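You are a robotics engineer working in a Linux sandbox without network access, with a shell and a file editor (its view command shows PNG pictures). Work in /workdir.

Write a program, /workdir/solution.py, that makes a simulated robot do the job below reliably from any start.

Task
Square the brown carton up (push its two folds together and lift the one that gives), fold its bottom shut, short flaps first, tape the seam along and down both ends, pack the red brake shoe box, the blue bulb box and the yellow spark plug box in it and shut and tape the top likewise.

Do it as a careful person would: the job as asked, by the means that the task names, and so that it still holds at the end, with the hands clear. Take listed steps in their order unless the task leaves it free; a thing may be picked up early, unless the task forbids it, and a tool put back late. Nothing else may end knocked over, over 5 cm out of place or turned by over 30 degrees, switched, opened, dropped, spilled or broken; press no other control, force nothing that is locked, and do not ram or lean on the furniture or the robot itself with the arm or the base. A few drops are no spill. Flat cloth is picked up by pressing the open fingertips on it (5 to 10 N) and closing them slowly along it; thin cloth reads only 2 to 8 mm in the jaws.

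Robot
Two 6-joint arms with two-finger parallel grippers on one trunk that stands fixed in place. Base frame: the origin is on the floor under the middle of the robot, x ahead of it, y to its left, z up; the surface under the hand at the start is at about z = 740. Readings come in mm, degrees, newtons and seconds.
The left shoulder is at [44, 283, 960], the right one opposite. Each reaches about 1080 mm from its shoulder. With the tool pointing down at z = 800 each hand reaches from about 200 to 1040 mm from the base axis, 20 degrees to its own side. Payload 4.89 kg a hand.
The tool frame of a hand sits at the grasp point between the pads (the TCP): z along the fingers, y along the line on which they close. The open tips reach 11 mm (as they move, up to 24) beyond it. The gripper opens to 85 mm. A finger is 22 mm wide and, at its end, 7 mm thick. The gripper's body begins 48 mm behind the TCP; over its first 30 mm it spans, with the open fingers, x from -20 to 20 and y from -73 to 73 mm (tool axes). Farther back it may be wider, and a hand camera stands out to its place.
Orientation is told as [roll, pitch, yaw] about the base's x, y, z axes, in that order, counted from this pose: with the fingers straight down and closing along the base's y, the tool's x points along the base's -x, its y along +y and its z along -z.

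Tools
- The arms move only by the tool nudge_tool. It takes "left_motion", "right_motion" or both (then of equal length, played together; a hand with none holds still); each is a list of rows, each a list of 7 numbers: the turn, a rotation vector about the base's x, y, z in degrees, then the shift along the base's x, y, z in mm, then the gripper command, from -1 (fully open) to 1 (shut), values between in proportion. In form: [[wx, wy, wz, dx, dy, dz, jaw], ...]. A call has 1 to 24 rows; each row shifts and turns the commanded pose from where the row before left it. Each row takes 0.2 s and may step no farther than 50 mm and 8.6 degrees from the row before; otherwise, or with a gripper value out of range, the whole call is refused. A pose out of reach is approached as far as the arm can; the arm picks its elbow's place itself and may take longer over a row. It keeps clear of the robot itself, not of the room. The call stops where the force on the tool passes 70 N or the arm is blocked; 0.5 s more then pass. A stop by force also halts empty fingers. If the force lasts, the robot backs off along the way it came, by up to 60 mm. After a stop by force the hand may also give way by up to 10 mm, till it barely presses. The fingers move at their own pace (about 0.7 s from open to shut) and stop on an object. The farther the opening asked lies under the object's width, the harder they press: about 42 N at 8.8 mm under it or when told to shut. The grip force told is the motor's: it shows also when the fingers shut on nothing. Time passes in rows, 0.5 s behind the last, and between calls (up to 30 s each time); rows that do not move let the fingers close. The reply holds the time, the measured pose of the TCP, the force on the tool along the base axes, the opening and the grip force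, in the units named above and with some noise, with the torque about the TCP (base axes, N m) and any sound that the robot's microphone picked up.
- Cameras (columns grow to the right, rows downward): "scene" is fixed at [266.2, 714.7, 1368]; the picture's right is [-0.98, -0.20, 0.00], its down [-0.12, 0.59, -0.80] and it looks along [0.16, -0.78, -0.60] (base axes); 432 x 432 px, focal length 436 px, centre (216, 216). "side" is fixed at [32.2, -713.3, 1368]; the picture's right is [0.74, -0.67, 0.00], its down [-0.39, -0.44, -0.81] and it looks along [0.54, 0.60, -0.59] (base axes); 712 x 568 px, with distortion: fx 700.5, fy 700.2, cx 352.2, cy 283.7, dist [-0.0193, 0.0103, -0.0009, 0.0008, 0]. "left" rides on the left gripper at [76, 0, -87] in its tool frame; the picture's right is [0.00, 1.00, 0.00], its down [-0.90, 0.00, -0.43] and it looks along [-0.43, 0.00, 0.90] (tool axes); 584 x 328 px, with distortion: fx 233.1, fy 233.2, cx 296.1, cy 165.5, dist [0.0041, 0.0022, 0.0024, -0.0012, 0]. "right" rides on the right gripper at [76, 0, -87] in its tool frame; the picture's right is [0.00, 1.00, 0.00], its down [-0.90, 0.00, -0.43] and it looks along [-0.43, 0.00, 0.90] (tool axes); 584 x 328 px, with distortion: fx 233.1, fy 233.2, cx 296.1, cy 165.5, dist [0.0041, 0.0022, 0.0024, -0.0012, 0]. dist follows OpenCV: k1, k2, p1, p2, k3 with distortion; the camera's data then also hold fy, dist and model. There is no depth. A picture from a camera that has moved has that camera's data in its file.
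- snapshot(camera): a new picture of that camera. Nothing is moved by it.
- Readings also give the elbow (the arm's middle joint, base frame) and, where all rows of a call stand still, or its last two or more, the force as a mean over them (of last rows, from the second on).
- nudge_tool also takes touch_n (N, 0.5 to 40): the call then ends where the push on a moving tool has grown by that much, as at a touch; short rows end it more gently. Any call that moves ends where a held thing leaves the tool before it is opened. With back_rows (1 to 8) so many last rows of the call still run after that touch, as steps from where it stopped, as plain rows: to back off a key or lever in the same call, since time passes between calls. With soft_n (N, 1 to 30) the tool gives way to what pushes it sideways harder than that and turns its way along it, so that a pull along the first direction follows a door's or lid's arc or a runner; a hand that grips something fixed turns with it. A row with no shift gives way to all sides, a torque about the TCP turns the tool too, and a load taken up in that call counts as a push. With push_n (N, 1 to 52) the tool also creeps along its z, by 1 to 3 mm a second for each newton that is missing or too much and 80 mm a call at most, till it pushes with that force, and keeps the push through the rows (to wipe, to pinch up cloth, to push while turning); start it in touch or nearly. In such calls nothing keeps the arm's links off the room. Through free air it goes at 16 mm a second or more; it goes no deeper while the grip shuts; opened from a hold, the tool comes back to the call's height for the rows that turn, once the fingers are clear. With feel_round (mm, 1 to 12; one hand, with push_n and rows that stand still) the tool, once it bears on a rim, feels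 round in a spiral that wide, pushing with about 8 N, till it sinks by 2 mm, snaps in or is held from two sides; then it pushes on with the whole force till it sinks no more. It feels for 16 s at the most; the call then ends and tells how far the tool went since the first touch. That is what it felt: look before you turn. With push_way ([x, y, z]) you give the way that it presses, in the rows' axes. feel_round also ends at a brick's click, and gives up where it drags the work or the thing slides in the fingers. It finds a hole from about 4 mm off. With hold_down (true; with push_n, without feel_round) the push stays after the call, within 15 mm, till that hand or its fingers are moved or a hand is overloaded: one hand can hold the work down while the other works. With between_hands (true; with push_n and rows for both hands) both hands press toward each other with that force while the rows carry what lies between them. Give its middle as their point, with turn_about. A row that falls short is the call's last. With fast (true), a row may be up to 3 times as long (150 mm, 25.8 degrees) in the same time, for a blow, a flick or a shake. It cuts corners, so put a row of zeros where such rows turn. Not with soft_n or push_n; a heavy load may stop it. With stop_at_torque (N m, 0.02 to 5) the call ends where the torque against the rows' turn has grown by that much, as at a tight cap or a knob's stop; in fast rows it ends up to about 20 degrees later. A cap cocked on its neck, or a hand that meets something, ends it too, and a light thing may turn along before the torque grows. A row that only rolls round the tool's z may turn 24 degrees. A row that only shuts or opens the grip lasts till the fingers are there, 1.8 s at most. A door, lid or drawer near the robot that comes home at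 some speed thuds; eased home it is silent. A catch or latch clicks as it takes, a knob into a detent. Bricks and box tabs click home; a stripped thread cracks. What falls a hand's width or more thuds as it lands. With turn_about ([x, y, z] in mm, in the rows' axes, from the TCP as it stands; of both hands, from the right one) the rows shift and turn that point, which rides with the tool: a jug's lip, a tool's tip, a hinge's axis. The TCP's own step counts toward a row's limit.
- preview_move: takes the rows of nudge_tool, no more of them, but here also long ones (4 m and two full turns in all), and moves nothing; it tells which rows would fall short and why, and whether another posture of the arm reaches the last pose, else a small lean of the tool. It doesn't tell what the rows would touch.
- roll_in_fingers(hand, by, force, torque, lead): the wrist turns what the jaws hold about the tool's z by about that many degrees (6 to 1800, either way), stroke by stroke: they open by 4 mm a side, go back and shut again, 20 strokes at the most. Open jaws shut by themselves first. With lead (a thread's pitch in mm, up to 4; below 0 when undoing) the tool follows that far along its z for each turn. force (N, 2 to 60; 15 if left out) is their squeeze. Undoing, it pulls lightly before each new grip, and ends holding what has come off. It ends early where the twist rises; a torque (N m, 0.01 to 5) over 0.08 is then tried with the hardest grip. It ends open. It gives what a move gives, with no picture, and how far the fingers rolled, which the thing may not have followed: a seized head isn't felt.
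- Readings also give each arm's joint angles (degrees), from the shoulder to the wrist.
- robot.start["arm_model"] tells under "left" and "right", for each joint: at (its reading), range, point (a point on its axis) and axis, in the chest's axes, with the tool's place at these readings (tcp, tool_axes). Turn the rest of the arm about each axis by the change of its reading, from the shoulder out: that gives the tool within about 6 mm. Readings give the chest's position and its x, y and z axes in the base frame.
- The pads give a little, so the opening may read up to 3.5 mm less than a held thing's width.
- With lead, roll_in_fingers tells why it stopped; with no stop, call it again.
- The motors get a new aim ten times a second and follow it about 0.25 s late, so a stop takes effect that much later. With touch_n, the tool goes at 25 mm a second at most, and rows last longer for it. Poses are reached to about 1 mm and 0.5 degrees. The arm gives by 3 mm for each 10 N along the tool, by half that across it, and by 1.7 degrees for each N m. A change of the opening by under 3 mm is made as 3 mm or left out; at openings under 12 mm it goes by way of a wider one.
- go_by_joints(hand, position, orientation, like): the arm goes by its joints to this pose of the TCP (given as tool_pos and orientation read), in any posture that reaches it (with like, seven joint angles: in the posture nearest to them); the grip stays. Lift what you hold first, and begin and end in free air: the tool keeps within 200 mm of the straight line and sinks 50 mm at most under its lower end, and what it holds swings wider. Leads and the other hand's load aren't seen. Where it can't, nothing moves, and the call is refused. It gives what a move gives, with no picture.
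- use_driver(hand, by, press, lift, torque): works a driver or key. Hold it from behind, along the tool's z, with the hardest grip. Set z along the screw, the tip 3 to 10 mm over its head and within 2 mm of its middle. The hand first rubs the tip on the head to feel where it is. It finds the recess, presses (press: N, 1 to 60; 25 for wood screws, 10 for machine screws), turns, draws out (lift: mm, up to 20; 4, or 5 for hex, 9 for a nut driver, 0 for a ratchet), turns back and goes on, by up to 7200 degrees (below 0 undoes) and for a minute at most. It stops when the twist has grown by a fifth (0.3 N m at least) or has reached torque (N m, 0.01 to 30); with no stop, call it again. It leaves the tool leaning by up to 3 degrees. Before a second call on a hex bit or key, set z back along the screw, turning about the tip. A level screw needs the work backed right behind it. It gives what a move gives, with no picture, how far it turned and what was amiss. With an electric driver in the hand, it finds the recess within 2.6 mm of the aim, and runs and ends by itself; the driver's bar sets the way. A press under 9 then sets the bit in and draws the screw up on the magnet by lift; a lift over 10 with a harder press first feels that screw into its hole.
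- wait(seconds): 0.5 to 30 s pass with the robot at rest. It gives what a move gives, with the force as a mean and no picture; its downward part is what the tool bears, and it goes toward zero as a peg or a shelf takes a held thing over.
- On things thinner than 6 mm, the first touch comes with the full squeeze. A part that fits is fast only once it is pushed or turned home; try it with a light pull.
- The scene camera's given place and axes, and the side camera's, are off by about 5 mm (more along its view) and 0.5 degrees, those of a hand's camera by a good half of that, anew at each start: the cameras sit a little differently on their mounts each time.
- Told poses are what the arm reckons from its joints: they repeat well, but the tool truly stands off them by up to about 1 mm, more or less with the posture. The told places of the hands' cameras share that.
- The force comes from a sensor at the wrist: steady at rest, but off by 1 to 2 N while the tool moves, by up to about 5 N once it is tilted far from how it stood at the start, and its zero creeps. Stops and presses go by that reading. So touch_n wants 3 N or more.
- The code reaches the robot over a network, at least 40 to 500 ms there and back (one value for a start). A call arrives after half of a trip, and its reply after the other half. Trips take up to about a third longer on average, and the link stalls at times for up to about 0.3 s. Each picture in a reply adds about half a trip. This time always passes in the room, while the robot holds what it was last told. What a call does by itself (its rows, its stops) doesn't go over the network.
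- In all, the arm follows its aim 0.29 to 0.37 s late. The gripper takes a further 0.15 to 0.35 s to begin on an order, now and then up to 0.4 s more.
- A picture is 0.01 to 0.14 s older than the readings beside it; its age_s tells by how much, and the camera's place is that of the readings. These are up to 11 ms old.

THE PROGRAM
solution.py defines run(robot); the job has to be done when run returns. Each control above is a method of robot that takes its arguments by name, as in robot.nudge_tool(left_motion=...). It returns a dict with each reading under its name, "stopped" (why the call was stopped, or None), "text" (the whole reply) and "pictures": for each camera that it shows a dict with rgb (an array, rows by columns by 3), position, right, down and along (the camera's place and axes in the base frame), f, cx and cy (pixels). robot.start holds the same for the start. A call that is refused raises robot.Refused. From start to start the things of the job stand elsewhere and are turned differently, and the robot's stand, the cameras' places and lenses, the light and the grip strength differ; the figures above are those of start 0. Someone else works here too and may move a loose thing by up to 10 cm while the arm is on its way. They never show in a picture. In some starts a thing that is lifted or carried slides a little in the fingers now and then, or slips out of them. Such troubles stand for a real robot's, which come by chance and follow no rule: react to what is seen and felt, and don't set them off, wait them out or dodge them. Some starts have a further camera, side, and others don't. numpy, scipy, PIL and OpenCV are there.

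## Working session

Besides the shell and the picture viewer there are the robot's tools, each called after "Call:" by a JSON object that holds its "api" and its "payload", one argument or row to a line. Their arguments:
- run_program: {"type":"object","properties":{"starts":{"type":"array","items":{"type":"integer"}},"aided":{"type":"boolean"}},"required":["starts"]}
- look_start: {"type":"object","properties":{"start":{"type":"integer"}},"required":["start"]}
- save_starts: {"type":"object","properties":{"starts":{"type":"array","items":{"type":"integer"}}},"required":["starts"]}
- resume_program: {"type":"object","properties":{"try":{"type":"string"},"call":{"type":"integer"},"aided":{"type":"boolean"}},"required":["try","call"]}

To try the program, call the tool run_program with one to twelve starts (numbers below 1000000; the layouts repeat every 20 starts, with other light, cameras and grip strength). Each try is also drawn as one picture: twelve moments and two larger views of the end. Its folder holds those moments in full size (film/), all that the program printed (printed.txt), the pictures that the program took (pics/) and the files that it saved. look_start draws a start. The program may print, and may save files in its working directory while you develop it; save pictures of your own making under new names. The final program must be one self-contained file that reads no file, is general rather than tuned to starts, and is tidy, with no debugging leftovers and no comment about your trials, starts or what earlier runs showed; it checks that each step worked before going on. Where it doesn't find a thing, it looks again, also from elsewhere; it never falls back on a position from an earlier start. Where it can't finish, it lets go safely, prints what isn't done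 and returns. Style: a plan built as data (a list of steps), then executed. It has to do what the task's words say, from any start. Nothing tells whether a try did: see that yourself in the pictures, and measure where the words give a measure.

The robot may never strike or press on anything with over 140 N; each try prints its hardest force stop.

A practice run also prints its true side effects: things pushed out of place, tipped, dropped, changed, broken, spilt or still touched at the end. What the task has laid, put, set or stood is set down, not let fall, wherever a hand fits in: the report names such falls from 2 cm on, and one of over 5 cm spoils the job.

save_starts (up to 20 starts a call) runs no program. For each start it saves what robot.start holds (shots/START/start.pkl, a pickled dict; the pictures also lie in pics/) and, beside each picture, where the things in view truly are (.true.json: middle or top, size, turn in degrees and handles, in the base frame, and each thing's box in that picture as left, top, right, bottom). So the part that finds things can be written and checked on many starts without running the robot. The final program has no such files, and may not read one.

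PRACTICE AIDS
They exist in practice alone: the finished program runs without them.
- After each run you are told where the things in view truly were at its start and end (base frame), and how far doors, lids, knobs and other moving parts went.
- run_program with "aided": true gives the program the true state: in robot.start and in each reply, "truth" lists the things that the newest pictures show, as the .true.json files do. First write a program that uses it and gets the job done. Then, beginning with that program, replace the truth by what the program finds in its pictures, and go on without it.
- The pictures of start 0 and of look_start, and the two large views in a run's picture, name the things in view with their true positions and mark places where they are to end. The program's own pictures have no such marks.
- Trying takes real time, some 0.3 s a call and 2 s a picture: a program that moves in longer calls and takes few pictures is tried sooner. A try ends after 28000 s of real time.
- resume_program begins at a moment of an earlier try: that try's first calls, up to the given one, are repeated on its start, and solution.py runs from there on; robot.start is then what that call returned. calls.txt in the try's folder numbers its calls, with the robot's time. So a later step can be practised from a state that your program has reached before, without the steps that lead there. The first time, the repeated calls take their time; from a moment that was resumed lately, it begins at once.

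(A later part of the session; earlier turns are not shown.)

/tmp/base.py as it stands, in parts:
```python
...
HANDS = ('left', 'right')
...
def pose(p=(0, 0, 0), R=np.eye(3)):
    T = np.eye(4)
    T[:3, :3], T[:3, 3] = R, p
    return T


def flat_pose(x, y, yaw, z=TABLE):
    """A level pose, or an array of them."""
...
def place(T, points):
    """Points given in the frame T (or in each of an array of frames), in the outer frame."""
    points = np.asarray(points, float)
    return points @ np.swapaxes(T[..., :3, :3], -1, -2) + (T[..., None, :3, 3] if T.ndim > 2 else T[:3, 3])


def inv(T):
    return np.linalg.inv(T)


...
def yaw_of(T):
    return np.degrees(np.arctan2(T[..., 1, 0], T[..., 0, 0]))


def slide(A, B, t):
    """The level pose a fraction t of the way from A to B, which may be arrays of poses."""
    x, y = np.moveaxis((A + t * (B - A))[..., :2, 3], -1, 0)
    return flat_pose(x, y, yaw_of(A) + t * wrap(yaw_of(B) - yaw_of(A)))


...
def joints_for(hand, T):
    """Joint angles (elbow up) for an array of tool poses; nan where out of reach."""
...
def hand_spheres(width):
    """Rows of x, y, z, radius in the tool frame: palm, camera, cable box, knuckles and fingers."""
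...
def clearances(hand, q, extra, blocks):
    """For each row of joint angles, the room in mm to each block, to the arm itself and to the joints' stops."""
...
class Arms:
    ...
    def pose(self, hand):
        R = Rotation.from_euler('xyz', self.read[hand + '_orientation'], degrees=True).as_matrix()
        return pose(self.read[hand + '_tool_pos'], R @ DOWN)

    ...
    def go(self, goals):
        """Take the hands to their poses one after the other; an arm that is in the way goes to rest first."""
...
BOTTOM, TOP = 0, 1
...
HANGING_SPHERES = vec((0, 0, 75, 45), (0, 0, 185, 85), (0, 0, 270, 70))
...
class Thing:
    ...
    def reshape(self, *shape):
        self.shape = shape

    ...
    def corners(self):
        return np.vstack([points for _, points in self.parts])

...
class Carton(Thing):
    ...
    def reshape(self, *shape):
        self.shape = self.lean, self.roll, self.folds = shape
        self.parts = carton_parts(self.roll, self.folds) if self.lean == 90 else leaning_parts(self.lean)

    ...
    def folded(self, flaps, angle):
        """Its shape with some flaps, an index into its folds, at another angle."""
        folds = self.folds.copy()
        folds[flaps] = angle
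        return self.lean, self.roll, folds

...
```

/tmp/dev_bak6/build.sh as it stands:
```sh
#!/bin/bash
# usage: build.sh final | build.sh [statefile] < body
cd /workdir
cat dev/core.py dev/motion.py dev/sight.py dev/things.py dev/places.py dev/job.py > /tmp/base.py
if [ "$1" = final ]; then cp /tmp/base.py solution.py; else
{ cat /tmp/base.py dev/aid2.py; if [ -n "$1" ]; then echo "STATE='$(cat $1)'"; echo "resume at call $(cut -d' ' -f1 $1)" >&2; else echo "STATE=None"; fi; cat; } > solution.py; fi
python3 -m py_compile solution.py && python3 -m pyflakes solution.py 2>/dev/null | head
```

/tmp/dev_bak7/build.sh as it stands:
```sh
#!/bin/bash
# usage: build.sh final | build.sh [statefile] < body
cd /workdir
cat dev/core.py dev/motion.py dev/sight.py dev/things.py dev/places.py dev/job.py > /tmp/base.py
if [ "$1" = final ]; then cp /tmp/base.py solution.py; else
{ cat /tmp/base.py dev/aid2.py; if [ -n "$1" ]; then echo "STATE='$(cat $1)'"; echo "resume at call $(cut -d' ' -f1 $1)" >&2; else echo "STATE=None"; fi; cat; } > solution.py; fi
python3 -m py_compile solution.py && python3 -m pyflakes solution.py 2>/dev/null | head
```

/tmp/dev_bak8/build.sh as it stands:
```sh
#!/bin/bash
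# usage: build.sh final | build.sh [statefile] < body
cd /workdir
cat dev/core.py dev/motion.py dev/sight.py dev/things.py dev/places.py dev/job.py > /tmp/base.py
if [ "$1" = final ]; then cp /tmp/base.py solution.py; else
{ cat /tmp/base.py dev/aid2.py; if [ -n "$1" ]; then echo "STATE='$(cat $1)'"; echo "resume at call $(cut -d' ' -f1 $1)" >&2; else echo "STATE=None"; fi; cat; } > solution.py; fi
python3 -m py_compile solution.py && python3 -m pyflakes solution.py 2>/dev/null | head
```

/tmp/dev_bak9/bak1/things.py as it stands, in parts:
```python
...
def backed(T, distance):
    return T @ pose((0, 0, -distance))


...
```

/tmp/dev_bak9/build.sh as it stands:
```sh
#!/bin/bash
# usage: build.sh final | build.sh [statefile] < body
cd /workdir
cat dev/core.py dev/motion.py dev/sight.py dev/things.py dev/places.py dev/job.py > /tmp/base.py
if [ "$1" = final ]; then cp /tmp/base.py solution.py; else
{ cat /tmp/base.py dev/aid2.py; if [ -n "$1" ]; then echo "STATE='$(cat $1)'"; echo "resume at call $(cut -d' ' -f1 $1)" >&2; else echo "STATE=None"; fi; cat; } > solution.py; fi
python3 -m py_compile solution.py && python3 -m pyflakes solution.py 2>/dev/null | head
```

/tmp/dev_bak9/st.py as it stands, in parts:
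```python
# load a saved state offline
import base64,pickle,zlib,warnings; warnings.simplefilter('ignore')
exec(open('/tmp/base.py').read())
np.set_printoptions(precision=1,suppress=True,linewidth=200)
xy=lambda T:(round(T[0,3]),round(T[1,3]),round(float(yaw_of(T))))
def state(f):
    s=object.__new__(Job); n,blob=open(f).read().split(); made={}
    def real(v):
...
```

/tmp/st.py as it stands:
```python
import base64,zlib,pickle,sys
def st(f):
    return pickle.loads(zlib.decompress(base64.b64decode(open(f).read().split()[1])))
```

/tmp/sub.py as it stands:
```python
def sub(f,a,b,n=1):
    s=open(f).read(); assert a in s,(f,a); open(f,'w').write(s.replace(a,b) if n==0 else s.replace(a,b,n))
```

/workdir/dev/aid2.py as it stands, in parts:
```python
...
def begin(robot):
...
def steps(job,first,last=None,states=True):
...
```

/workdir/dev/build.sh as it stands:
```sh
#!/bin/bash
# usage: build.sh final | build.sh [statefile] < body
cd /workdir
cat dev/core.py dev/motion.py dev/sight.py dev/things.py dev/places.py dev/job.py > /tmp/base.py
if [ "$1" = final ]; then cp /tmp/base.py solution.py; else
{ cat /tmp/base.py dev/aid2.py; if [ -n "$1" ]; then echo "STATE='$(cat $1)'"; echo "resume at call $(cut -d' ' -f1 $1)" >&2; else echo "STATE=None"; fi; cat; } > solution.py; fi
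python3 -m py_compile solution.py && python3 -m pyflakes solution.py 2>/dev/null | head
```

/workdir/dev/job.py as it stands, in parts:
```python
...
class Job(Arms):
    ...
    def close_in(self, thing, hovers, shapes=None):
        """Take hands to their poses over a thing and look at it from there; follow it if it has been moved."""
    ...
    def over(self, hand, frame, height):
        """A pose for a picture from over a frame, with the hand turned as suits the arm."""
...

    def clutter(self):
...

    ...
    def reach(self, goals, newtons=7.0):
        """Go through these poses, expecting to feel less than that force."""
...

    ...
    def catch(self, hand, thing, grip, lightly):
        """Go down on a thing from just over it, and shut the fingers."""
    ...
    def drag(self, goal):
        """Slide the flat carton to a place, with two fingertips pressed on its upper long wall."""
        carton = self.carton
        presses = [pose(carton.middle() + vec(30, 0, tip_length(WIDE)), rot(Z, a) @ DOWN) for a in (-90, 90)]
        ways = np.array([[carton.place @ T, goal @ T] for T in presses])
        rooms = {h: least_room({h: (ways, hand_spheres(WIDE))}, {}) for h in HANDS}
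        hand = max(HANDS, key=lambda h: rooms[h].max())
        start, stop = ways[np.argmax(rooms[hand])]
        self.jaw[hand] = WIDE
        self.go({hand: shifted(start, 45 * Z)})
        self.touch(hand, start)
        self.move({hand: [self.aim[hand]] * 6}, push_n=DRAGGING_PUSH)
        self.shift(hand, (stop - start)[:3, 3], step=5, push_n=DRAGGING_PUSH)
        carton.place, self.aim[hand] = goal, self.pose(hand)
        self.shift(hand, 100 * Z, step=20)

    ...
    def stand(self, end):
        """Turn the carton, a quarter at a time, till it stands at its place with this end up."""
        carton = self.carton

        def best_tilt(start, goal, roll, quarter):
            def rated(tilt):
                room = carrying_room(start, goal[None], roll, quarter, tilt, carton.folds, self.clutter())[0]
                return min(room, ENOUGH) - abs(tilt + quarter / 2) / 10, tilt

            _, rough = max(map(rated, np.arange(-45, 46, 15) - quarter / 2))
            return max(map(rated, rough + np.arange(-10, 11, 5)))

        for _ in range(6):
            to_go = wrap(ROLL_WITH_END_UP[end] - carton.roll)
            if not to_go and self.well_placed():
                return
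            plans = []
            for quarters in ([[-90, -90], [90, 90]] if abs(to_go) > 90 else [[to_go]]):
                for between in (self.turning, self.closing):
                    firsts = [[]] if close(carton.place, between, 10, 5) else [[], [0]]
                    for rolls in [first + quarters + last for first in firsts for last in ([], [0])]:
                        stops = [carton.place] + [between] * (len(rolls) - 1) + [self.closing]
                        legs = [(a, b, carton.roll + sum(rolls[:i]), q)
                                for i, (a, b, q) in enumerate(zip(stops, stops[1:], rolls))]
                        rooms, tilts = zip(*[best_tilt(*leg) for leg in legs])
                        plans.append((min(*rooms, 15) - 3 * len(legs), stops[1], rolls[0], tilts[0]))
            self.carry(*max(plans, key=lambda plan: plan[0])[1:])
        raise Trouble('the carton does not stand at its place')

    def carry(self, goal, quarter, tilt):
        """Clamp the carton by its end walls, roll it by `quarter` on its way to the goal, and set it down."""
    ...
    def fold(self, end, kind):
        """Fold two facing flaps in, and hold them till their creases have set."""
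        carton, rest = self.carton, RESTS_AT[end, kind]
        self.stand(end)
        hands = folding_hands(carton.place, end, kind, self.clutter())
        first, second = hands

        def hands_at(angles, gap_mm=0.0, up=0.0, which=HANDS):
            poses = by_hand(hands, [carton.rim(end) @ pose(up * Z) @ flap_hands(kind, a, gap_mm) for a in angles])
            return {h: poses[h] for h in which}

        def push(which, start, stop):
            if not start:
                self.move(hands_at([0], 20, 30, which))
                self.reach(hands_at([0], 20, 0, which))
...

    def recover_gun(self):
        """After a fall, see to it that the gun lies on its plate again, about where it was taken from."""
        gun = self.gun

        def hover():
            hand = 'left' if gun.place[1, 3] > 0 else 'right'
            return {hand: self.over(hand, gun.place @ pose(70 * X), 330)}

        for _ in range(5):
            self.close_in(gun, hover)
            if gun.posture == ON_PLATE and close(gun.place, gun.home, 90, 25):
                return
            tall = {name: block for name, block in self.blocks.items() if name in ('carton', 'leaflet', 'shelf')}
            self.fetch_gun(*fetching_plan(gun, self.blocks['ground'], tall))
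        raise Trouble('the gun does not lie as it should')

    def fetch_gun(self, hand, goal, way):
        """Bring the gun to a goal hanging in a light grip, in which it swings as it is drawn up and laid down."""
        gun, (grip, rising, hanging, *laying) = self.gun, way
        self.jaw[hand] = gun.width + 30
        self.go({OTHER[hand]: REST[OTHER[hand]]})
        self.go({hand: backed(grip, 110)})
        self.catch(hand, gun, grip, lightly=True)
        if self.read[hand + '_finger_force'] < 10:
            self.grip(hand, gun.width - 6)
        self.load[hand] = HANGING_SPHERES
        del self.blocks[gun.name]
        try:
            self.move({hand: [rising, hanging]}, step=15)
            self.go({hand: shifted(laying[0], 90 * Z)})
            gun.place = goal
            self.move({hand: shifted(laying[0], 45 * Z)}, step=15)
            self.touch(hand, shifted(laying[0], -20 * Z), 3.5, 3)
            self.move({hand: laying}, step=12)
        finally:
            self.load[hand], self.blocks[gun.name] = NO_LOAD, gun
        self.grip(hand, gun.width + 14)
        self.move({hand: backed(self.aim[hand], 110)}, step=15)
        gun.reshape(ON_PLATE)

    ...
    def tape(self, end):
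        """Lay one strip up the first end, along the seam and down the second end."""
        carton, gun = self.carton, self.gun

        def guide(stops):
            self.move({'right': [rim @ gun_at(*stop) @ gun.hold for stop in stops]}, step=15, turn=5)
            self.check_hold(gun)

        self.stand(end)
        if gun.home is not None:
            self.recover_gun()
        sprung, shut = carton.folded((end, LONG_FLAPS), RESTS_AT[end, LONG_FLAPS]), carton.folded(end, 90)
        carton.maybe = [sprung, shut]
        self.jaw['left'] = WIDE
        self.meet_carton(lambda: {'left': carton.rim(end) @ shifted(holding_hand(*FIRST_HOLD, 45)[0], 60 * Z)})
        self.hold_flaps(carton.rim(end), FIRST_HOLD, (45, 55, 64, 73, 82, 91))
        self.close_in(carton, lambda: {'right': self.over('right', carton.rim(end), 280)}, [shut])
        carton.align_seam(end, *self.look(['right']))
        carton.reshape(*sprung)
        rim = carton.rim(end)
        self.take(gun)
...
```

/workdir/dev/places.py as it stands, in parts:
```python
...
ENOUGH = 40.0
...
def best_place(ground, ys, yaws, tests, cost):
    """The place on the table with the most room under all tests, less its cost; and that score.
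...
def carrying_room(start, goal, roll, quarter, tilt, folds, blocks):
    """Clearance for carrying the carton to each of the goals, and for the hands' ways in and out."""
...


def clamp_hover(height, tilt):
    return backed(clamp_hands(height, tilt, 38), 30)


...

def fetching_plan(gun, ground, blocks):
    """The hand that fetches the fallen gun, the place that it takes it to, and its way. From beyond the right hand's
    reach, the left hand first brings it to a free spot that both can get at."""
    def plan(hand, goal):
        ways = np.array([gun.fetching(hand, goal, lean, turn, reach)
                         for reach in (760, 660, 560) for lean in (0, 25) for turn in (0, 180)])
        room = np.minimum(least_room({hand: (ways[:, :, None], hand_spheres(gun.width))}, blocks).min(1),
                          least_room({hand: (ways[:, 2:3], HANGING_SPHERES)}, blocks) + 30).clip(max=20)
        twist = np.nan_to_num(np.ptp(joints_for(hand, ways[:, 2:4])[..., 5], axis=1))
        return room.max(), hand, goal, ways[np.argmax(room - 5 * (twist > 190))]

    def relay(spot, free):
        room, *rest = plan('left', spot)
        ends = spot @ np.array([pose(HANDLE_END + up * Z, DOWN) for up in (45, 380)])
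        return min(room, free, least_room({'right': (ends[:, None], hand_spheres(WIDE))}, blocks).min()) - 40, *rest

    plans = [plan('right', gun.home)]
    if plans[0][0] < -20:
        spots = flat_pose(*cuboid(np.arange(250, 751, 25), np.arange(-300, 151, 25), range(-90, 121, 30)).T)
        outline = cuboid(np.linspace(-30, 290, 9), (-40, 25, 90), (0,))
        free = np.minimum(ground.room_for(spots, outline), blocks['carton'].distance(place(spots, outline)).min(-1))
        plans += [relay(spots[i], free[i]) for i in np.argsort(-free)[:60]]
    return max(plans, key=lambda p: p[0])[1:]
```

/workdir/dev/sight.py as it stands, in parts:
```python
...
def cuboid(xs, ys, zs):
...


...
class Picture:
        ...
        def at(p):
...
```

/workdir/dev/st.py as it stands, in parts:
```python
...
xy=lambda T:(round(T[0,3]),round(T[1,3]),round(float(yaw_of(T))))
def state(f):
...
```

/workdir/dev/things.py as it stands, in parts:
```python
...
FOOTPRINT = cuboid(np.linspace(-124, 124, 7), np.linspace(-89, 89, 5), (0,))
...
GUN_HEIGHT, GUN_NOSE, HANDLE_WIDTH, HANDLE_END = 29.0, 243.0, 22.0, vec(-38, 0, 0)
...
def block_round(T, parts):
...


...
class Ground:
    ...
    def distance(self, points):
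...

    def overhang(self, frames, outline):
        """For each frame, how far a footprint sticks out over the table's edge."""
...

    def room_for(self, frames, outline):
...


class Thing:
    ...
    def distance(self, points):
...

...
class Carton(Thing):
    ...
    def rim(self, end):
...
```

```bash
cd /workdir; export OMP_NUM_THREADS=1; cat > /tmp/ed2.py <<'E'
exec(open('/tmp/sub.py').read())
sub('dev/job.py','''        carton = self.carton

        def best_tilt(start, goal, roll, quarter):
            def rated(tilt):
                room = carrying_room(start, goal[None], roll, quarter, tilt, carton.folds, self.clutter())[0]
                return min(room, ENOUGH) - abs(tilt + quarter / 2) / 10, tilt

            _, rough = max(map(rated, np.arange(-45, 46, 15) - quarter / 2))
            return max(map(rated, rough + np.arange(-10, 11, 5)))

        for _ in range(6):
''','''        carton = self.carton
        for _ in range(6):
''')
sub('dev/job.py','zip(*[best_tilt(*leg) for leg in legs])','zip(*[best_tilt(*leg, carton.folds, self.clutter()) for leg in legs])')
sub('dev/places.py','''def clamp_hover(height, tilt):''','''def best_tilt(start, goal, roll, quarter, folds, blocks):
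    """The most room that the hands can have for carrying the carton, and the tilt at which they have it."""
    def rated(tilt):
        room = carrying_room(start, goal[None], roll, quarter, tilt, folds, blocks)[0]
        return min(room, ENOUGH) - abs(tilt + quarter / 2) / 10, tilt

    _, rough = max(map(rated, np.arange(-45, 46, 15) - quarter / 2))
    return max(map(rated, rough + np.arange(-10, 11, 5)))


def clamp_hover(height, tilt):''')
sub('dev/places.py','''def fetching_plan(gun, ground, blocks):
    """The hand that fetches the fallen gun, the place that it takes it to, and its way. From beyond the right hand's
    reach, the left hand first brings it to a free spot that both can get at."""''','''def place_aside(carton, gun, ground, blocks):
    """Where the carton leaves room to take the fallen gun by its handle and to lay it down at its home."""
    def past_gun(choices):
        return np.min([gun.distance(place(slide(carton.place, choices, t), FOOTPRINT)).min(-1) / t
                       for t in (0.3, 0.6, 1)], 0)

    def carrying(choices):
        return np.max([carrying_room(carton.place, choices, carton.roll, 0, t, carton.folds, blocks)
                       for t in (-45, -30, 0, 15)], 0).clip(max=20)

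    def cost(choices):
        needed = np.vstack([place(gun.place, HANDLE_END), place(gun.home, cuboid((0, 130, 260), (20,), (40,)))])
        gaps = block_round(pose(), carton.parts).distance(place(inv(choices), needed))
        way = np.linalg.norm(choices[:, :2, 3] - carton.place[:2, 3], axis=1)
        return 0.5 * (120 - gaps.min(1)).clip(0) + 0.03 * way + 0.15 * ground.overhang(choices, FOOTPRINT)

    return best_place(ground, np.arange(-440, 40, 24), yaw_of(carton.place) + np.arange(-20, 41, 15),
                      [lambda c: ground.room_for(c, FOOTPRINT), past_gun, carrying], cost)[0]


def fetching_plan(gun, ground, blocks):
    """The room for fetching the fallen gun, the hand that does it, the place that it takes it to, and its way. From
    beyond the right hand's reach, the left hand first brings it to a free spot that both can get at."""''')
sub('dev/places.py','return max(plans, key=lambda p: p[0])[1:]','return max(plans, key=lambda p: p[0])')
sub('dev/job.py','''    def recover_gun(self):
        """After a fall, see to it that the gun lies on its plate again, about where it was taken from."""
        gun = self.gun
''','''    def recover_gun(self, end):
        """After a fall, see to it that the gun lies on its plate again, about where it was taken from."""
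        carton, gun, ground = self.carton, self.gun, self.blocks['ground']
''')
sub('dev/job.py','''        for _ in range(5):
            self.close_in(gun, hover)''','''        for _ in range(6):
            self.close_in(gun, hover)''')
sub('dev/job.py','''            tall = {name: block for name, block in self.blocks.items() if name in ('carton', 'leaflet', 'shelf')}
            self.fetch_gun(*fetching_plan(gun, self.blocks['ground'], tall))
''','''            self.close_in(carton, lambda: {'right': self.over('right', carton.rim(end), 280)})
            tall = {name: block for name, block in self.blocks.items() if name in ('carton', 'leaflet', 'shelf')}
            room, *plan = fetching_plan(gun, ground, tall)
            if room < 5 and carton.distance(place(gun.place, HANDLE_END)) < 100:
                aside = place_aside(carton, gun, ground, self.clutter())
                self.carry(aside, 0, best_tilt(carton.place, aside, carton.roll, 0, carton.folds, self.clutter())[1])
            else:
                self.fetch_gun(*plan)
''')
sub('dev/job.py','''        self.go({hand: backed(grip, 110)})
        self.catch(hand, gun, grip, lightly=True)
''','''        self.go({hand: hanging})
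        self.reach({hand: [rising, backed(grip, 45)]}, 9)
        self.catch(hand, gun, grip, lightly=True)
''')
sub('dev/job.py','''        self.stand(end)
        if gun.home is not None:
            self.recover_gun()
''','''        if gun.home is not None:
            self.recover_gun(end)
        self.stand(end)
''')
E
python3 /tmp/ed2.py; grep -n "FOOTPRINT =" dev/*.py | head -3; sed -n '/^class Ground/,$p' dev/things.py dev/sight.py | head -60; grep -n "fetch\|recover" dev/aid2.py
```

```text
dev/things.py:21:FOOTPRINT = cuboid(np.linspace(-124, 124, 7), np.linspace(-89, 89, 5), (0,))
class Ground:
    """A map of the table top: how far each spot is from the edge and from anything that lies on it."""
    CELL, HEIGHT = 5.0, 75.0
    CORNER = vec(100, -1150, TABLE)

    def __init__(self, pictures, carton, gun):
        cells = self.CORNER + self.CELL * np.stack([*np.mgrid[:250, :380], np.zeros((250, 380))], -1)
        green = np.max([p.sample(p.hues['table'] * (p.light > -0.7), cells) for p in pictures], 0) > 0.6
        green = ndimage.binary_opening(ndimage.binary_closing(green), iterations=2)
        labels, _ = ndimage.label(ndimage.binary_opening(green, np.ones((13, 13))))
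        areas = np.bincount(labels[labels > 0])
        spots = cells[np.isin(labels, np.flatnonzero(areas > areas.max() / 8))]
        (x, y), size, yaw = cv2.minAreaRect(np.float32(spots[:, :2]))
        self.table = Block(flat_pose(x, y, yaw, TABLE - 100), (size[0] / 2, size[1] / 2, 100))
        self.front, self.back = np.percentile(spots[:, 0], (0.2, 99.8))
        taken = ~green & (self.table.distance(cells - 100 * Z) < -15) & (carton.distance(cells + 5 * Z) > 14)
        taken = ndimage.binary_opening(taken) | (gun.distance(cells + GUN_HEIGHT * Z) < 0)
        self.free = self.CELL * (ndimage.distance_transform_edt(~taken) - ndimage.distance_transform_edt(taken))

    def beside(self, points):
        index = np.nan_to_num((points - self.CORNER)[..., :2]) / self.CELL
        return ndimage.map_coordinates(self.free, np.moveaxis(index, -1, 0), order=1, mode='nearest')

    def distance(self, points):
        beside, over = self.beside(points), points[..., 2] - TABLE - self.HEIGHT
        return np.hypot(np.maximum(beside, 0), np.maximum(over, 0)) + np.minimum(np.maximum(beside, over), 0)

    def overhang(self, frames, outline):
        """For each frame, how far a footprint sticks out over the table's edge."""
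        return np.maximum(self.table.distance(place(frames, outline) - 100 * Z).max(-1), 0)

    def room_for(self, frames, outline):
        return np.minimum(self.beside(place(frames, outline)).min(-1), 45 - 0.8 * self.overhang(frames, outline))


class Thing:
    """Something on the table: its painted parts over a level pose, and where it was last seen."""
    hand = 'right'

    def __init__(self, name, parts, hue, area, least, spin):
        self.name, self.parts, self.hue, self.area, self.least, self.spin = name, parts, hue, area, least, spin
        self.place = self.shape = None

    def reshape(self, *shape):
        self.shape = shape

    def shapes(self):
        """The shapes in which it may be found, the likeliest first."""
        return [self.shape or ()]

    def twins(self, T):
        """The poses that look the same as T."""
        return [T]

    def looks(self):
        return self.parts

    def corners(self):
        return np.vstack([points for _, points in self.parts])

70:    def fetch_gun(s,*a):
71:        t=s.T['red tape gun']; s.say('FETCH',s.gun.posture,xy(s.gun.place),'true',t['handles'],t['yaw'],t['tilt'],a[0],xy(a[1]),brief=True); super().fetch_gun(*a)
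```

```bash
cd /workdir; export OMP_NUM_THREADS=1; dev/build.sh runs/069_start134/state5.txt <<'E'
def run(robot):
    j=begin(robot); j.most=4; j.gun.home=j.gun.place.copy(); j.gun.place=flat_pose(577,-272,-66); j.gun.reshape(2)
    j.aim={h:j.pose(h) for h in HANDS}; j.jaw={'left':67.,'right':50.}
    c=j.carton; c.maybe=[c.shape,c.folded(BOTTOM,90)]
    steps(j,5,6)
E
cat > /tmp/t_f.py <<'E'
exec(open('dev/st.py').read())
import time
s=state('runs/069_start134/state5.txt'); g=s.gun; g.home=g.place.copy(); c=s.carton; c0=flat_pose(449,-211,-117)
tall={n:b for n,b in s.blocks.items() if n in ('carton','leaflet','shelf')}
for p,post in (((609,-180,-86),2),((655,-137,-91),1),((612,-472,-39),1),((614,-637,85),2),((420,-410,-20),2),((560,-60,-10),0),((440,-400,-90),1)):
    g.place=flat_pose(*p); g.reshape(post); t=time.time(); c.place=c0
    room,h,goal,way=fetching_plan(g,s.blocks['ground'],tall); d=c.distance(place(g.place,HANDLE_END))
    print(p,round(room),round(d),h,xy(goal),round(time.time()-t,1))
    if room<5 and d<100:
        a=place_aside(c,g,s.blocks['ground'],s.clutter()); bt=best_tilt(c.place,a,c.roll,0,c.folds,s.clutter()); c.place=a
        room,h,goal,way=fetching_plan(g,s.blocks['ground'],tall)
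        print('   aside',xy(a),np.round(bt),round(room),round(c.distance(place(g.place,HANDLE_END))),s.blocks['ground'].overhang(a[None],FOOTPRINT),round(time.time()-t,1))
E
python3 /tmp/t_f.py
```

```text
(609, -180, -86) -33 22 right (348, -622, 8) 2.7
   aside (404, -205, -74) [40.  0.] -9 123 [0.] 9.5
(655, -137, -91) -8 83 right (348, -622, 8) 0.0
   aside (440, -205, -80) [40.  0.] 0 142 [0.] 7.6
(612, -472, -39) 20 141 right (348, -622, 8) 0.0
(614, -637, 85) 20 343 right (348, -622, 8) 0.0
(420, -410, -20) 3 72 right (348, -622, 8) 0.0
   aside (455, -161, -104) [40.  0.] 20 123 [0.] 7.0
(560, -60, -10) -5 50 right (348, -622, 8) 0.0
   aside (414, -272, -119) [ 38. -20.] 20 120 [0.] 7.3
(440, -400, -90) -40 15 right (348, -622, 8) 2.5
   aside (445, -112, -80) [40.  0.] 20 121 [0.] 10.2resume at call 92
```

```bash
cd /workdir; export OMP_NUM_THREADS=1; cat > /tmp/t_f2.py <<'E'
exec(open('dev/st.py').read())
s=state('runs/069_start134/state5.txt'); g=s.gun; g.home=g.place.copy(); c=s.carton; c.place=flat_pose(404,-205,-74)
tall={n:b for n,b in s.blocks.items() if n in ('carton','leaflet','shelf')}
g.place=flat_pose(609,-180,-86); g.reshape(2)
room,h,goal,way=fetching_plan(g,s.blocks['ground'],tall)
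for k,v in clearances(h,joints_for(h,way),hand_spheres(g.width),tall).items(): print(k,v.round())
print({k:v.round() for k,v in clearances(h,joints_for(h,way[2:3]),HANGING_SPHERES,tall).items()})
print(way[:,:3,3].round(), c.corners().min(0),c.corners().max(0))
E
python3 /tmp/t_f2.py
```

```text
plate [159. 166. 170. 170. 169. 168. 167. 166. 166. 167. 168. 165. 144. 126. 112. 138. 160. 168. 164.]
mast [210. 208. 186. 177. 166. 161. 159. 162. 167. 179. 197. 224. 260. 304. 328. 337. 352. 366. 376.]
head [212. 145. 101.  93.  89.  87.  86.  88.  92.  98. 109. 127. 158. 201. 250. 268. 327. 398. 438.]
shelf [329. 221.  95. 305. 332. 358. 385. 404. 420. 434. 446. 456. 465. 474. 446. 437. 409. 381. 364.]
carton [ -9.  55. 155. 137. 133. 129. 125. 122. 120. 118. 117. 117. 117. 116. 114. 112. 108. 104. 102.]
leaflet [107. 162. 267. 347. 368. 387. 403. 415. 424. 431. 436. 440. 440. 425. 408. 408. 406. 404. 402.]
itself [112. 112. 112. 137. 137. 136. 135. 133. 131. 128. 115. 101.  89.  81.  80. 116. 118. 120. 120.]
upper arm [390. 390. 370. 266. 243. 223. 201. 178. 160. 146. 138. 136. 141. 152. 170. 183. 208. 232. 242.]
joints [451. 480. 480. 273. 250. 229. 208. 187. 166. 145. 125. 106.  92.  82.  81. 166. 252. 339. 396.]
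reach [312. 285. 171. 446. 464. 481. 498. 516. 533. 551. 568. 584. 596. 604. 606. 533. 462. 394. 351.]
{'plate': array([170.]), 'mast': array([186.]), 'head': array([101.]), 'shelf': array([95.]), 'carton': array([38.]), 'leaflet': array([108.]), 'itself': array([112.]), 'upper arm': array([384.]), 'joints': array([480.]), 'reach': array([171.])}
[[ 607. -145.  772.]
 [ 607. -145.  892.]
 [ 607. -145. 1122.]
 [ 521. -525. 1034.]
 [ 493. -534. 1023.]
 [ 466. -543. 1009.]
 [ 441. -551.  992.]
 [ 419. -559.  972.]
 [ 399. -565.  949.]
 [ 381. -571.  925.]
 [ 367. -576.  898.]
 [ 356. -579.  870.]
 [ 348. -582.  841.]
 [ 344. -583.  810.]
 [ 343. -583.  780.]
 [ 347. -594.  791.]
 [ 350. -606.  794.]
 [ 354. -618.  793.]
 [ 357. -625.  791.]] [-123.5  -88.5    0. ] [123.5  88.5 239.9]
```

```bash
cd /workdir; export OMP_NUM_THREADS=1; python3 - <<'E'
exec(open('/tmp/sub.py').read())
sub('dev/places.py','0.5 * (120 - gaps.min(1)).clip(0)','0.5 * (150 - gaps.min(1)).clip(0)')
sub('dev/job.py','if room < 5 and carton.distance(place(gun.place, HANDLE_END)) < 100:','if room < 0 and carton.distance(place(gun.place, HANDLE_END)) < 110:')
E
dev/build.sh runs/069_start134/state5.txt <<'E'
def run(robot):
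    j=begin(robot); j.most=4; j.gun.home=j.gun.place.copy(); j.gun.place=flat_pose(577,-272,-66); j.gun.reshape(2)
    j.aim={h:j.pose(h) for h in HANDS}; j.jaw={'left':67.,'right':50.}
    c=j.carton; c.maybe=[c.shape,c.folded(BOTTOM,90)]
    steps(j,5,6)
E
python3 /tmp/t_f.py
```

```text
(609, -180, -86) -33 22 right (348, -622, 8) 2.6
   aside (383, -240, -77) [40.  0.] 4 151 [0.] 9.6
(655, -137, -91) -8 83 right (348, -622, 8) 0.0
   aside (437, -216, -77) [40.  0.] 5 151 [0.] 7.6
(612, -472, -39) 20 141 right (348, -622, 8) 0.0
(614, -637, 85) 20 343 right (348, -622, 8) 0.0
(420, -410, -20) 3 72 right (348, -622, 8) 0.0
   aside (473, -137, -104) [40.  0.] 20 150 [0.] 6.9
(560, -60, -10) -5 50 right (348, -622, 8) 0.0
   aside (388, -294, -122) [ 36. -35.] 20 152 [0.] 7.2
(440, -400, -90) -40 15 right (348, -622, 8) 2.6
   aside (533, -102, -107) [40.  0.] 20 152 [0.] 9.5
resume at call 92
```

Call:
{"api": "resume_program", "payload": {
  "try": "069_start134",
  "call": 146,
  "aided": true
}}

```text
start 134: the program ran to its end; ended at 696 s after 185 calls; force stops 0; side effects: none; picture: runs/072_start134/film.png
truly, at the start (base frame, mm): brown carton middle [433.0, -198.0, 742.0], turned -92.0 degrees; red brake shoe box middle [424.0, 138.0, 776.0], turned 115.0 degrees; brown carton inside top [388.0, -197.0, 828.0], turned -92.0 degrees; blue bulb box middle [508.0, 171.0, 780.0], turned 111.0 degrees; yellow spark plug box middle [587.0, 202.0, 771.0], turned 108.0 degrees; carton leaflet middle [857.0, -274.0, 873.0], turned -84.0 degrees; spares board middle [508.0, 171.0, 749.0], turned 111.0 degrees; brown carton back top flap middle [520.0, -372.0, 752.0], turned to 0.0 degrees (shut 90.0, open 0.0); brown carton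 right top flap middle [515.0, -407.0, 745.0], turned to -0.0 degrees (shut 90.0, open 0.0); brown carton front top flap middle [526.0, -202.0, 742.0], turned to 0.0 degrees (shut 90.0, open 0.0); brown carton left top flap middle [524.0, -167.0, 749.0], turned to 0.0 degrees (shut 90.0, open 0.0); brown carton back wall middle [426.0, -368.0, 752.0], turned to 178.0 degrees (shut 90.0, open 0.0); brown carton right wall middle [425.0, -404.0, 745.0], turned to 2.0 degrees (shut 90.0, open 0.0); brown carton left wall middle [434.0, -163.0, 749.0], turned to 2.0 degrees (shut 90.0, open 0.0); water tub middle [816.0, 250.0, 767.0], turned -90.0 degrees; red tape gun middle [440.0, -592.0, 769.0], turned 8.0 degrees
truly, at the end (base frame, mm): brown carton middle [386.0, -172.0, 876.0], turned -122.0 degrees; red brake shoe box middle [424.0, 138.0, 776.0], turned 115.0 degrees; brown carton inside top [459.0, -219.0, 921.0], turned -122.0 degrees; blue bulb box middle [508.0, 171.0, 780.0], turned 111.0 degrees; yellow spark plug box middle [587.0, 202.0, 771.0], turned 108.0 degrees; brown carton right bottom flap middle [417.0, -289.0, 923.0], turned to 90.0 degrees (shut 90.0, open 0.0); brown carton left bottom flap middle [498.0, -154.0, 923.0], turned to 90.0 degrees (shut 90.0, open 0.0); brown carton right wall middle [393.0, -325.0, 876.0], turned to 87.7 degrees (shut 90.0, open 0.0); brown carton left wall middle [523.0, -118.0, 876.0], turned to 87.7 degrees (shut 90.0, open 0.0); brown carton back bottom flap middle [493.0, -247.0, 927.0], turned to 90.3 degrees (shut 90.0, open 0.0); brown carton front bottom flap middle [422.0, -195.0, 927.0], turned to 90.3 degrees (shut 90.0, open 0.0); brown carton back wall middle [529.0, -270.0, 876.0], turned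 to 92.3 degrees (shut 90.0, open 0.0); brown carton right top flap middle [393.0, -324.0, 787.0], turned to -0.0 degrees (shut 90.0, open 0.0); brown carton left top flap middle [523.0, -118.0, 787.0], turned to -0.0 degrees (shut 90.0, open 0.0); brown carton back top flap middle [528.0, -270.0, 783.0], turned to 1.9 degrees (shut 90.0, open 0.0); brown carton front top flap middle [386.0, -172.0, 783.0], turned to -0.1 degrees (shut 90.0, open 0.0)
truly, parts that move: brown carton back top flap turns from 90 (shut) to 0 (open) degrees: 0 at the start, 0 to 2.5 on the way, 1.9 at the end; brown carton right top flap turns from 90 (shut) to 0 (open) degrees: -0 at the start, -0 to -0 on the way, -0 at the end; brown carton front top flap turns from 90 (shut) to 0 (open) degrees: 0 at the start, -0.7 to 1.2 on the way, -0.1 at the end; brown carton left top flap turns from 90 (shut) to 0 (open) degrees: 0 at the start, 0 to 0 on the way, -0 at the end; brown carton back wall turns from 90 (shut) to 0 (open) degrees: 178 at the start, 87.9 to 178 on the way, 92.3 at the end; brown carton right wall turns from 90 (shut) to 0 (open) degrees: 2 at the start, 2 to 92.1 on the way, 87.7 at the end; brown carton left wall turns from 90 (shut) to 0 (open) degrees: 2 at the start, 2 to 92.1 on the way, 87.7 at the end; brown carton right bottom flap turns from 90 (shut) to 0 (open) degrees: 89.9 at the start, 89.8 to 90 on the way, 90 at the end
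[124 380s] FETCH 3 (610, -181, -86) true [[609.0, -180.0, 772.0]] -86.0 90 right (348, -622, 8)
[149 453s] FETCH 1 (368, -607, 18) true [[368.0, -608.0, 761.0]] 18.0 176 right (348, -622, 8)
[277 695s] all done
```

```bash
cd /workdir; export OMP_NUM_THREADS=1; dev/build.sh final; awk 'length>120{print FILENAME": "FNR": "length}' dev/{core,motion,sight,things,places,job}.py; python3 - <<'E'
import ast,re,collections
src=open('/workdir/solution.py').read(); t=ast.parse(src)
words=collections.Counter(re.findall(r'[A-Za-z_]\w*',src))
names=set()
for n in ast.walk(t):
    if isinstance(n,(ast.FunctionDef,ast.ClassDef)): names.add(n.name)
    if isinstance(n,ast.Name) and isinstance(n.ctx,ast.Store): names.add(n.id)
print('once:',[n for n in names if words[n]<2])
for f in ast.walk(t):
    if isinstance(f,ast.FunctionDef):
        st={n.id for n in ast.walk(f) if isinstance(n,ast.Name) and isinstance(n.ctx,ast.Store)}|{a.arg for a in f.args.args}
        ld={n.id for n in ast.walk(f) if isinstance(n,ast.Name) and isinstance(n.ctx,ast.Load)}
        u=st-ld-{'_','self'}
        if u: print(f.name,u)
print(len(src.splitlines()),'lines', 'truth' in src, 'open(' in src)
E
grep -n -i "start\b\|trial\|earlier\|layout" solution.py | grep -i '#\|"""' | cut -c1-160; python3 -c "import solution" && echo ok
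```

```text
once: []
best_fit {'within'}
2038 lines False False
850:    """A box's pose just over the floor of the upright carton, in one of four mirrored layouts."""
ok
```

Call:
{"api": "run_program", "payload": {
  "starts": [200,201,202,203,204,205,206,207,208,209,210,211]
}}

```text
start 200: the program ran to its end; ended at 1265 s after 691 calls; force stops 0; side effects: none; picture: runs/073_start200/film.png
truly, at the start (base frame, mm): brown carton middle [386.0, -152.0, 742.0], turned -63.0 degrees; red brake shoe box middle [491.0, 324.0, 776.0], turned 26.0 degrees; brown carton inside top [347.0, -172.0, 828.0], turned -63.0 degrees; blue bulb box middle [524.0, 240.0, 780.0], turned 22.0 degrees; yellow spark plug box middle [556.0, 162.0, 771.0], turned 19.0 degrees; carton leaflet middle [819.0, -310.0, 873.0], turned -111.0 degrees; brown carton back top flap middle [547.0, -261.0, 752.0], turned to 0.0 degrees (shut 90.0, open 0.0); brown carton back wall middle [464.0, -303.0, 752.0], turned to 178.0 degrees (shut 90.0, open 0.0); spares board middle [524.0, 240.0, 749.0], turned 22.0 degrees; brown carton front top flap middle [470.0, -109.0, 742.0], turned to 0.0 degrees (shut 90.0, open 0.0); brown carton left top flap middle [450.0, -80.0, 749.0], turned to 0.0 degrees (shut 90.0, open 0.0); water tub middle [816.0, 300.0, 767.0], turned -90.0 degrees; brown carton back bottom flap middle [380.0, -346.0, 752.0], turned to 0.0 degrees (shut 90.0, open 0.0); brown carton right bottom flap middle [399.0, -376.0, 745.0], turned to -0.0 degrees (shut 90.0, open 0.0); brown carton left wall middle [370.0, -121.0, 749.0], turned to 2.0 degrees (shut 90.0, open 0.0)
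truly, at the end (base frame, mm): brown carton middle [499.0, -268.0, 792.0], turned -125.0 degrees; red brake shoe box middle [408.0, -270.0, 765.0], turned 178.0 degrees; brown carton inside top [428.0, -218.0, 748.0], turned -125.0 degrees; yellow spark plug box middle [398.0, -202.0, 761.0], turned -165.0 degrees; red tape gun middle [439.0, -562.0, 769.0], turned -3.0 degrees; brown carton right top flap middle [381.0, -284.0, 839.0], turned to 90.0 degrees (shut 90.0, open 0.0); brown carton right wall middle [357.0, -319.0, 792.0], turned to 88.8 degrees (shut 90.0, open 0.0); brown carton front top flap middle [464.0, -243.0, 843.0], turned to 90.3 degrees (shut 90.0, open 0.0); spares board middle [524.0, 240.0, 749.0], turned 22.0 degrees; brown carton back top flap middle [390.0, -196.0, 843.0], turned to 90.3 degrees (shut 90.0, open 0.0)
truly, parts that move: brown carton back top flap turns from 90 (shut) to 0 (open) degrees: 0 at the start, 0 to 90.3 on the way, 90.3 at the end; brown carton back wall turns from 90 (shut) to 0 (open) degrees: 178 at the start, 45 to 178 on the way, 91.2 at the end; brown carton front top flap turns from 90 (shut) to 0 (open) degrees: 0 at the start, -0.8 to 90.3 on the way, 90.3 at the end; brown carton left top flap turns from 90 (shut) to 0 (open) degrees: 0 at the start, 0 to 118.6 on the way, 90 at the end; brown carton back bottom flap turns from 90 (shut) to 0 (open) degrees: 0 at the start, 0 to 90.3 on the way, 90 at the end; brown carton right bottom flap turns from 90 (shut) to 0 (open) degrees: -0 at the start, -0 to 148.6 on the way, 89.8 at the end; brown carton left wall turns from 90 (shut) to 0 (open) degrees: 2 at the start, 2 to 135 on the way, 88.8 at the end; brown carton front bottom flap turns from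 90 (shut) to 0 (open) degrees: 0 at the start, 0 to 90.3 on the way, 90 at the end
Could not tape the top: a move was stopped: stopped in row 10 (right hand): the held thing left the tool; the commanded pose is now the measured one.
Could not tape the top: a move was stopped: stopped in row 20 (right hand): the held thing left the tool; the commanded pose is now the measured one.
Could not tape the top: the roller did not meet the carton.
The carton is packed, shut and taped.

start 201: the program ran to its end; ended at 901 s after 439 calls; force stops 0; side effects: none; picture: runs/073_start201/film.png
truly, at the start (base frame, mm): brown carton middle [333.0, -137.0, 742.0], turned -90.0 degrees; red brake shoe box middle [521.0, 117.0, 776.0], turned -102.0 degrees; brown carton inside top [288.0, -137.0, 828.0], turned -90.0 degrees; blue bulb box middle [434.0, 141.0, 780.0], turned -106.0 degrees; yellow spark plug box middle [353.0, 164.0, 771.0], turned -109.0 degrees; brown carton back top flap middle [425.0, -308.0, 752.0], turned to 0.0 degrees (shut 90.0, open 0.0); brown carton right top flap middle [421.0, -343.0, 745.0], turned to -0.0 degrees (shut 90.0, open 0.0); brown carton front top flap middle [427.0, -138.0, 742.0], turned to 0.0 degrees (shut 90.0, open 0.0); carton leaflet middle [793.0, -309.0, 873.0], turned -96.0 degrees; brown carton left top flap middle [423.0, -103.0, 749.0], turned to 0.0 degrees (shut 90.0, open 0.0); brown carton back wall middle [332.0, -307.0, 752.0], turned to 178.0 degrees (shut 90.0, open 0.0); brown carton right wall middle [331.0, -343.0, 745.0], turned to 2.0 degrees (shut 90.0, open 0.0); spares board middle [434.0, 141.0, 749.0], turned -106.0 degrees; brown carton left wall middle [333.0,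 -102.0, 749.0], turned to 2.0 degrees (shut 90.0, open 0.0); water tub middle [766.0, 300.0, 767.0], turned -90.0 degrees; red tape gun middle [440.0, -566.0, 769.0], turned -2.0 degrees
truly, at the end (base frame, mm): brown carton middle [499.0, -321.0, 792.0], turned -126.0 degrees; red brake shoe box middle [452.0, -220.0, 765.0], turned 177.0 degrees; brown carton inside top [429.0, -270.0, 748.0], turned -126.0 degrees; blue bulb box middle [378.0, -309.0, 769.0], turned 105.0 degrees; yellow spark plug box middle [458.0, -292.0, 761.0], turned -167.0 degrees; brown carton right top flap middle [380.0, -334.0, 839.0], turned to 90.0 degrees (shut 90.0, open 0.0); brown carton front top flap middle [464.0, -296.0, 843.0], turned to 90.3 degrees (shut 90.0, open 0.0); red tape gun middle [438.0, -564.0, 769.0], turned -3.0 degrees; brown carton right wall middle [355.0, -370.0, 792.0], turned to 88.7 degrees (shut 90.0, open 0.0); brown carton back top flap middle [391.0, -247.0, 843.0], turned to 90.3 degrees (shut 90.0, open 0.0); spares board middle [434.0, 141.0, 749.0], turned -106.0 degrees; brown carton left top flap middle [475.0, -209.0, 839.0], turned to 90.0 degrees (shut 90.0, open 0.0)
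truly, parts that move: brown carton back top flap turns from 90 (shut) to 0 (open) degrees: 0 at the start, -0.6 to 90.3 on the way, 90.3 at the end; brown carton right top flap turns from 90 (shut) to 0 (open) degrees: -0 at the start, -0 to 119.1 on the way, 90 at the end; brown carton front top flap turns from 90 (shut) to 0 (open) degrees: 0 at the start, -1.6 to 90.3 on the way, 90.3 at the end; brown carton left top flap turns from 90 (shut) to 0 (open) degrees: 0 at the start, 0 to 119.3 on the way, 90 at the end; brown carton back wall turns from 90 (shut) to 0 (open) degrees: 178 at the start, 45 to 178 on the way, 91.3 at the end; brown carton right wall turns from 90 (shut) to 0 (open) degrees: 2 at the start, 2 to 135 on the way, 88.7 at the end; brown carton left wall turns from 90 (shut) to 0 (open) degrees: 2 at the start, 2 to 135 on the way, 88.7 at the end; brown carton right bottom flap turns from 90 (shut) to 0 (open) degrees: -0 at the start, -0 to 149.6 on the way, 89.8 at the end
Could not stand it upright: a move was stopped: a pose was out of reach.
The carton is packed, shut and taped.

start 202: the program ran to its end; ended at 900 s after 437 calls; force stops 0; side effects: none; picture: runs/073_start202/film.png
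truly, at the start (base frame, mm): brown carton middle [583.0, -195.0, 742.0], turned -66.0 degrees; red brake shoe box middle [582.0, 99.0, 776.0], turned 121.0 degrees; brown carton inside top [543.0, -213.0, 828.0], turned -66.0 degrees; blue bulb box middle [662.0, 141.0, 780.0], turned 118.0 degrees; yellow spark plug box middle [737.0, 180.0, 771.0], turned 114.0 degrees; brown carton back bottom flap middle [568.0, -388.0, 752.0], turned to 0.0 degrees (shut 90.0, open 0.0); brown carton back wall middle [654.0, -349.0, 752.0], turned to 178.0 degrees (shut 90.0, open 0.0); brown carton right bottom flap middle [586.0, -419.0, 745.0], turned to -0.0 degrees (shut 90.0, open 0.0); brown carton front bottom flap middle [498.0, -234.0, 742.0], turned to 0.0 degrees (shut 90.0, open 0.0); brown carton left bottom flap middle [487.0, -200.0, 749.0], turned to 0.0 degrees (shut 90.0, open 0.0); brown carton back top flap middle [739.0, -310.0, 752.0], turned to 0.0 degrees (shut 90.0, open 0.0); brown carton left wall middle [569.0, -163.0, 749.0], turned to 2.0 degrees (shut 90.0, open 0.0); spares board middle [662.0, 141.0, 749.0], turned 118.0 degrees; brown carton front top flap middle [669.0, -156.0, 742.0], turned to 0.0 degrees (shut 90.0, open 0.0); brown carton left top flap middle [651.0, -125.0, 749.0], turned to 0.0 degrees (shut 90.0, open 0.0); red tape gun middle [667.0, -613.0, 769.0], turned 0.0 degrees
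truly, at the end (base frame, mm): brown carton middle [613.0, -179.0, 792.0], turned -161.0 degrees; red brake shoe box middle [637.0, -92.0, 765.0], turned 75.0 degrees; brown carton inside top [584.0, -97.0, 748.0], turned -161.0 degrees; blue bulb box middle [540.0, -137.0, 769.0], turned 146.0 degrees; yellow spark plug box middle [578.0, -62.0, 761.0], turned -119.0 degrees
truly, parts that move: brown carton back bottom flap turns from 90 (shut) to 0 (open) degrees: 0 at the start, 0 to 90.3 on the way, 90 at the end; brown carton back wall turns from 90 (shut) to 0 (open) degrees: 178 at the start, 45 to 178 on the way, 88.9 at the end; brown carton right bottom flap turns from 90 (shut) to 0 (open) degrees: -0 at the start, -0 to 148.9 on the way, 89.8 at the end; brown carton front bottom flap turns from 90 (shut) to 0 (open) degrees: 0 at the start, 0 to 90.3 on the way, 90 at the end; brown carton left bottom flap turns from 90 (shut) to 0 (open) degrees: 0 at the start, 0 to 148.3 on the way, 89.8 at the end; brown carton back top flap turns from 90 (shut) to 0 (open) degrees: 0 at the start, -0.2 to 90.3 on the way, 90.3 at the end; brown carton left wall turns from 90 (shut) to 0 (open) degrees: 2 at the start, 2 to 135 on the way, 91.1 at the end; brown carton front top flap turns from 90 (shut) to 0 (open) degrees: 0 at the start, -0.6 to 90.3 on the way, 90.3 at the end
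The carton is packed, shut and taped.

start 203: the program ran to its end; ended at 880 s after 428 calls; force stops 0; side effects: none; picture: runs/073_start203/film.png
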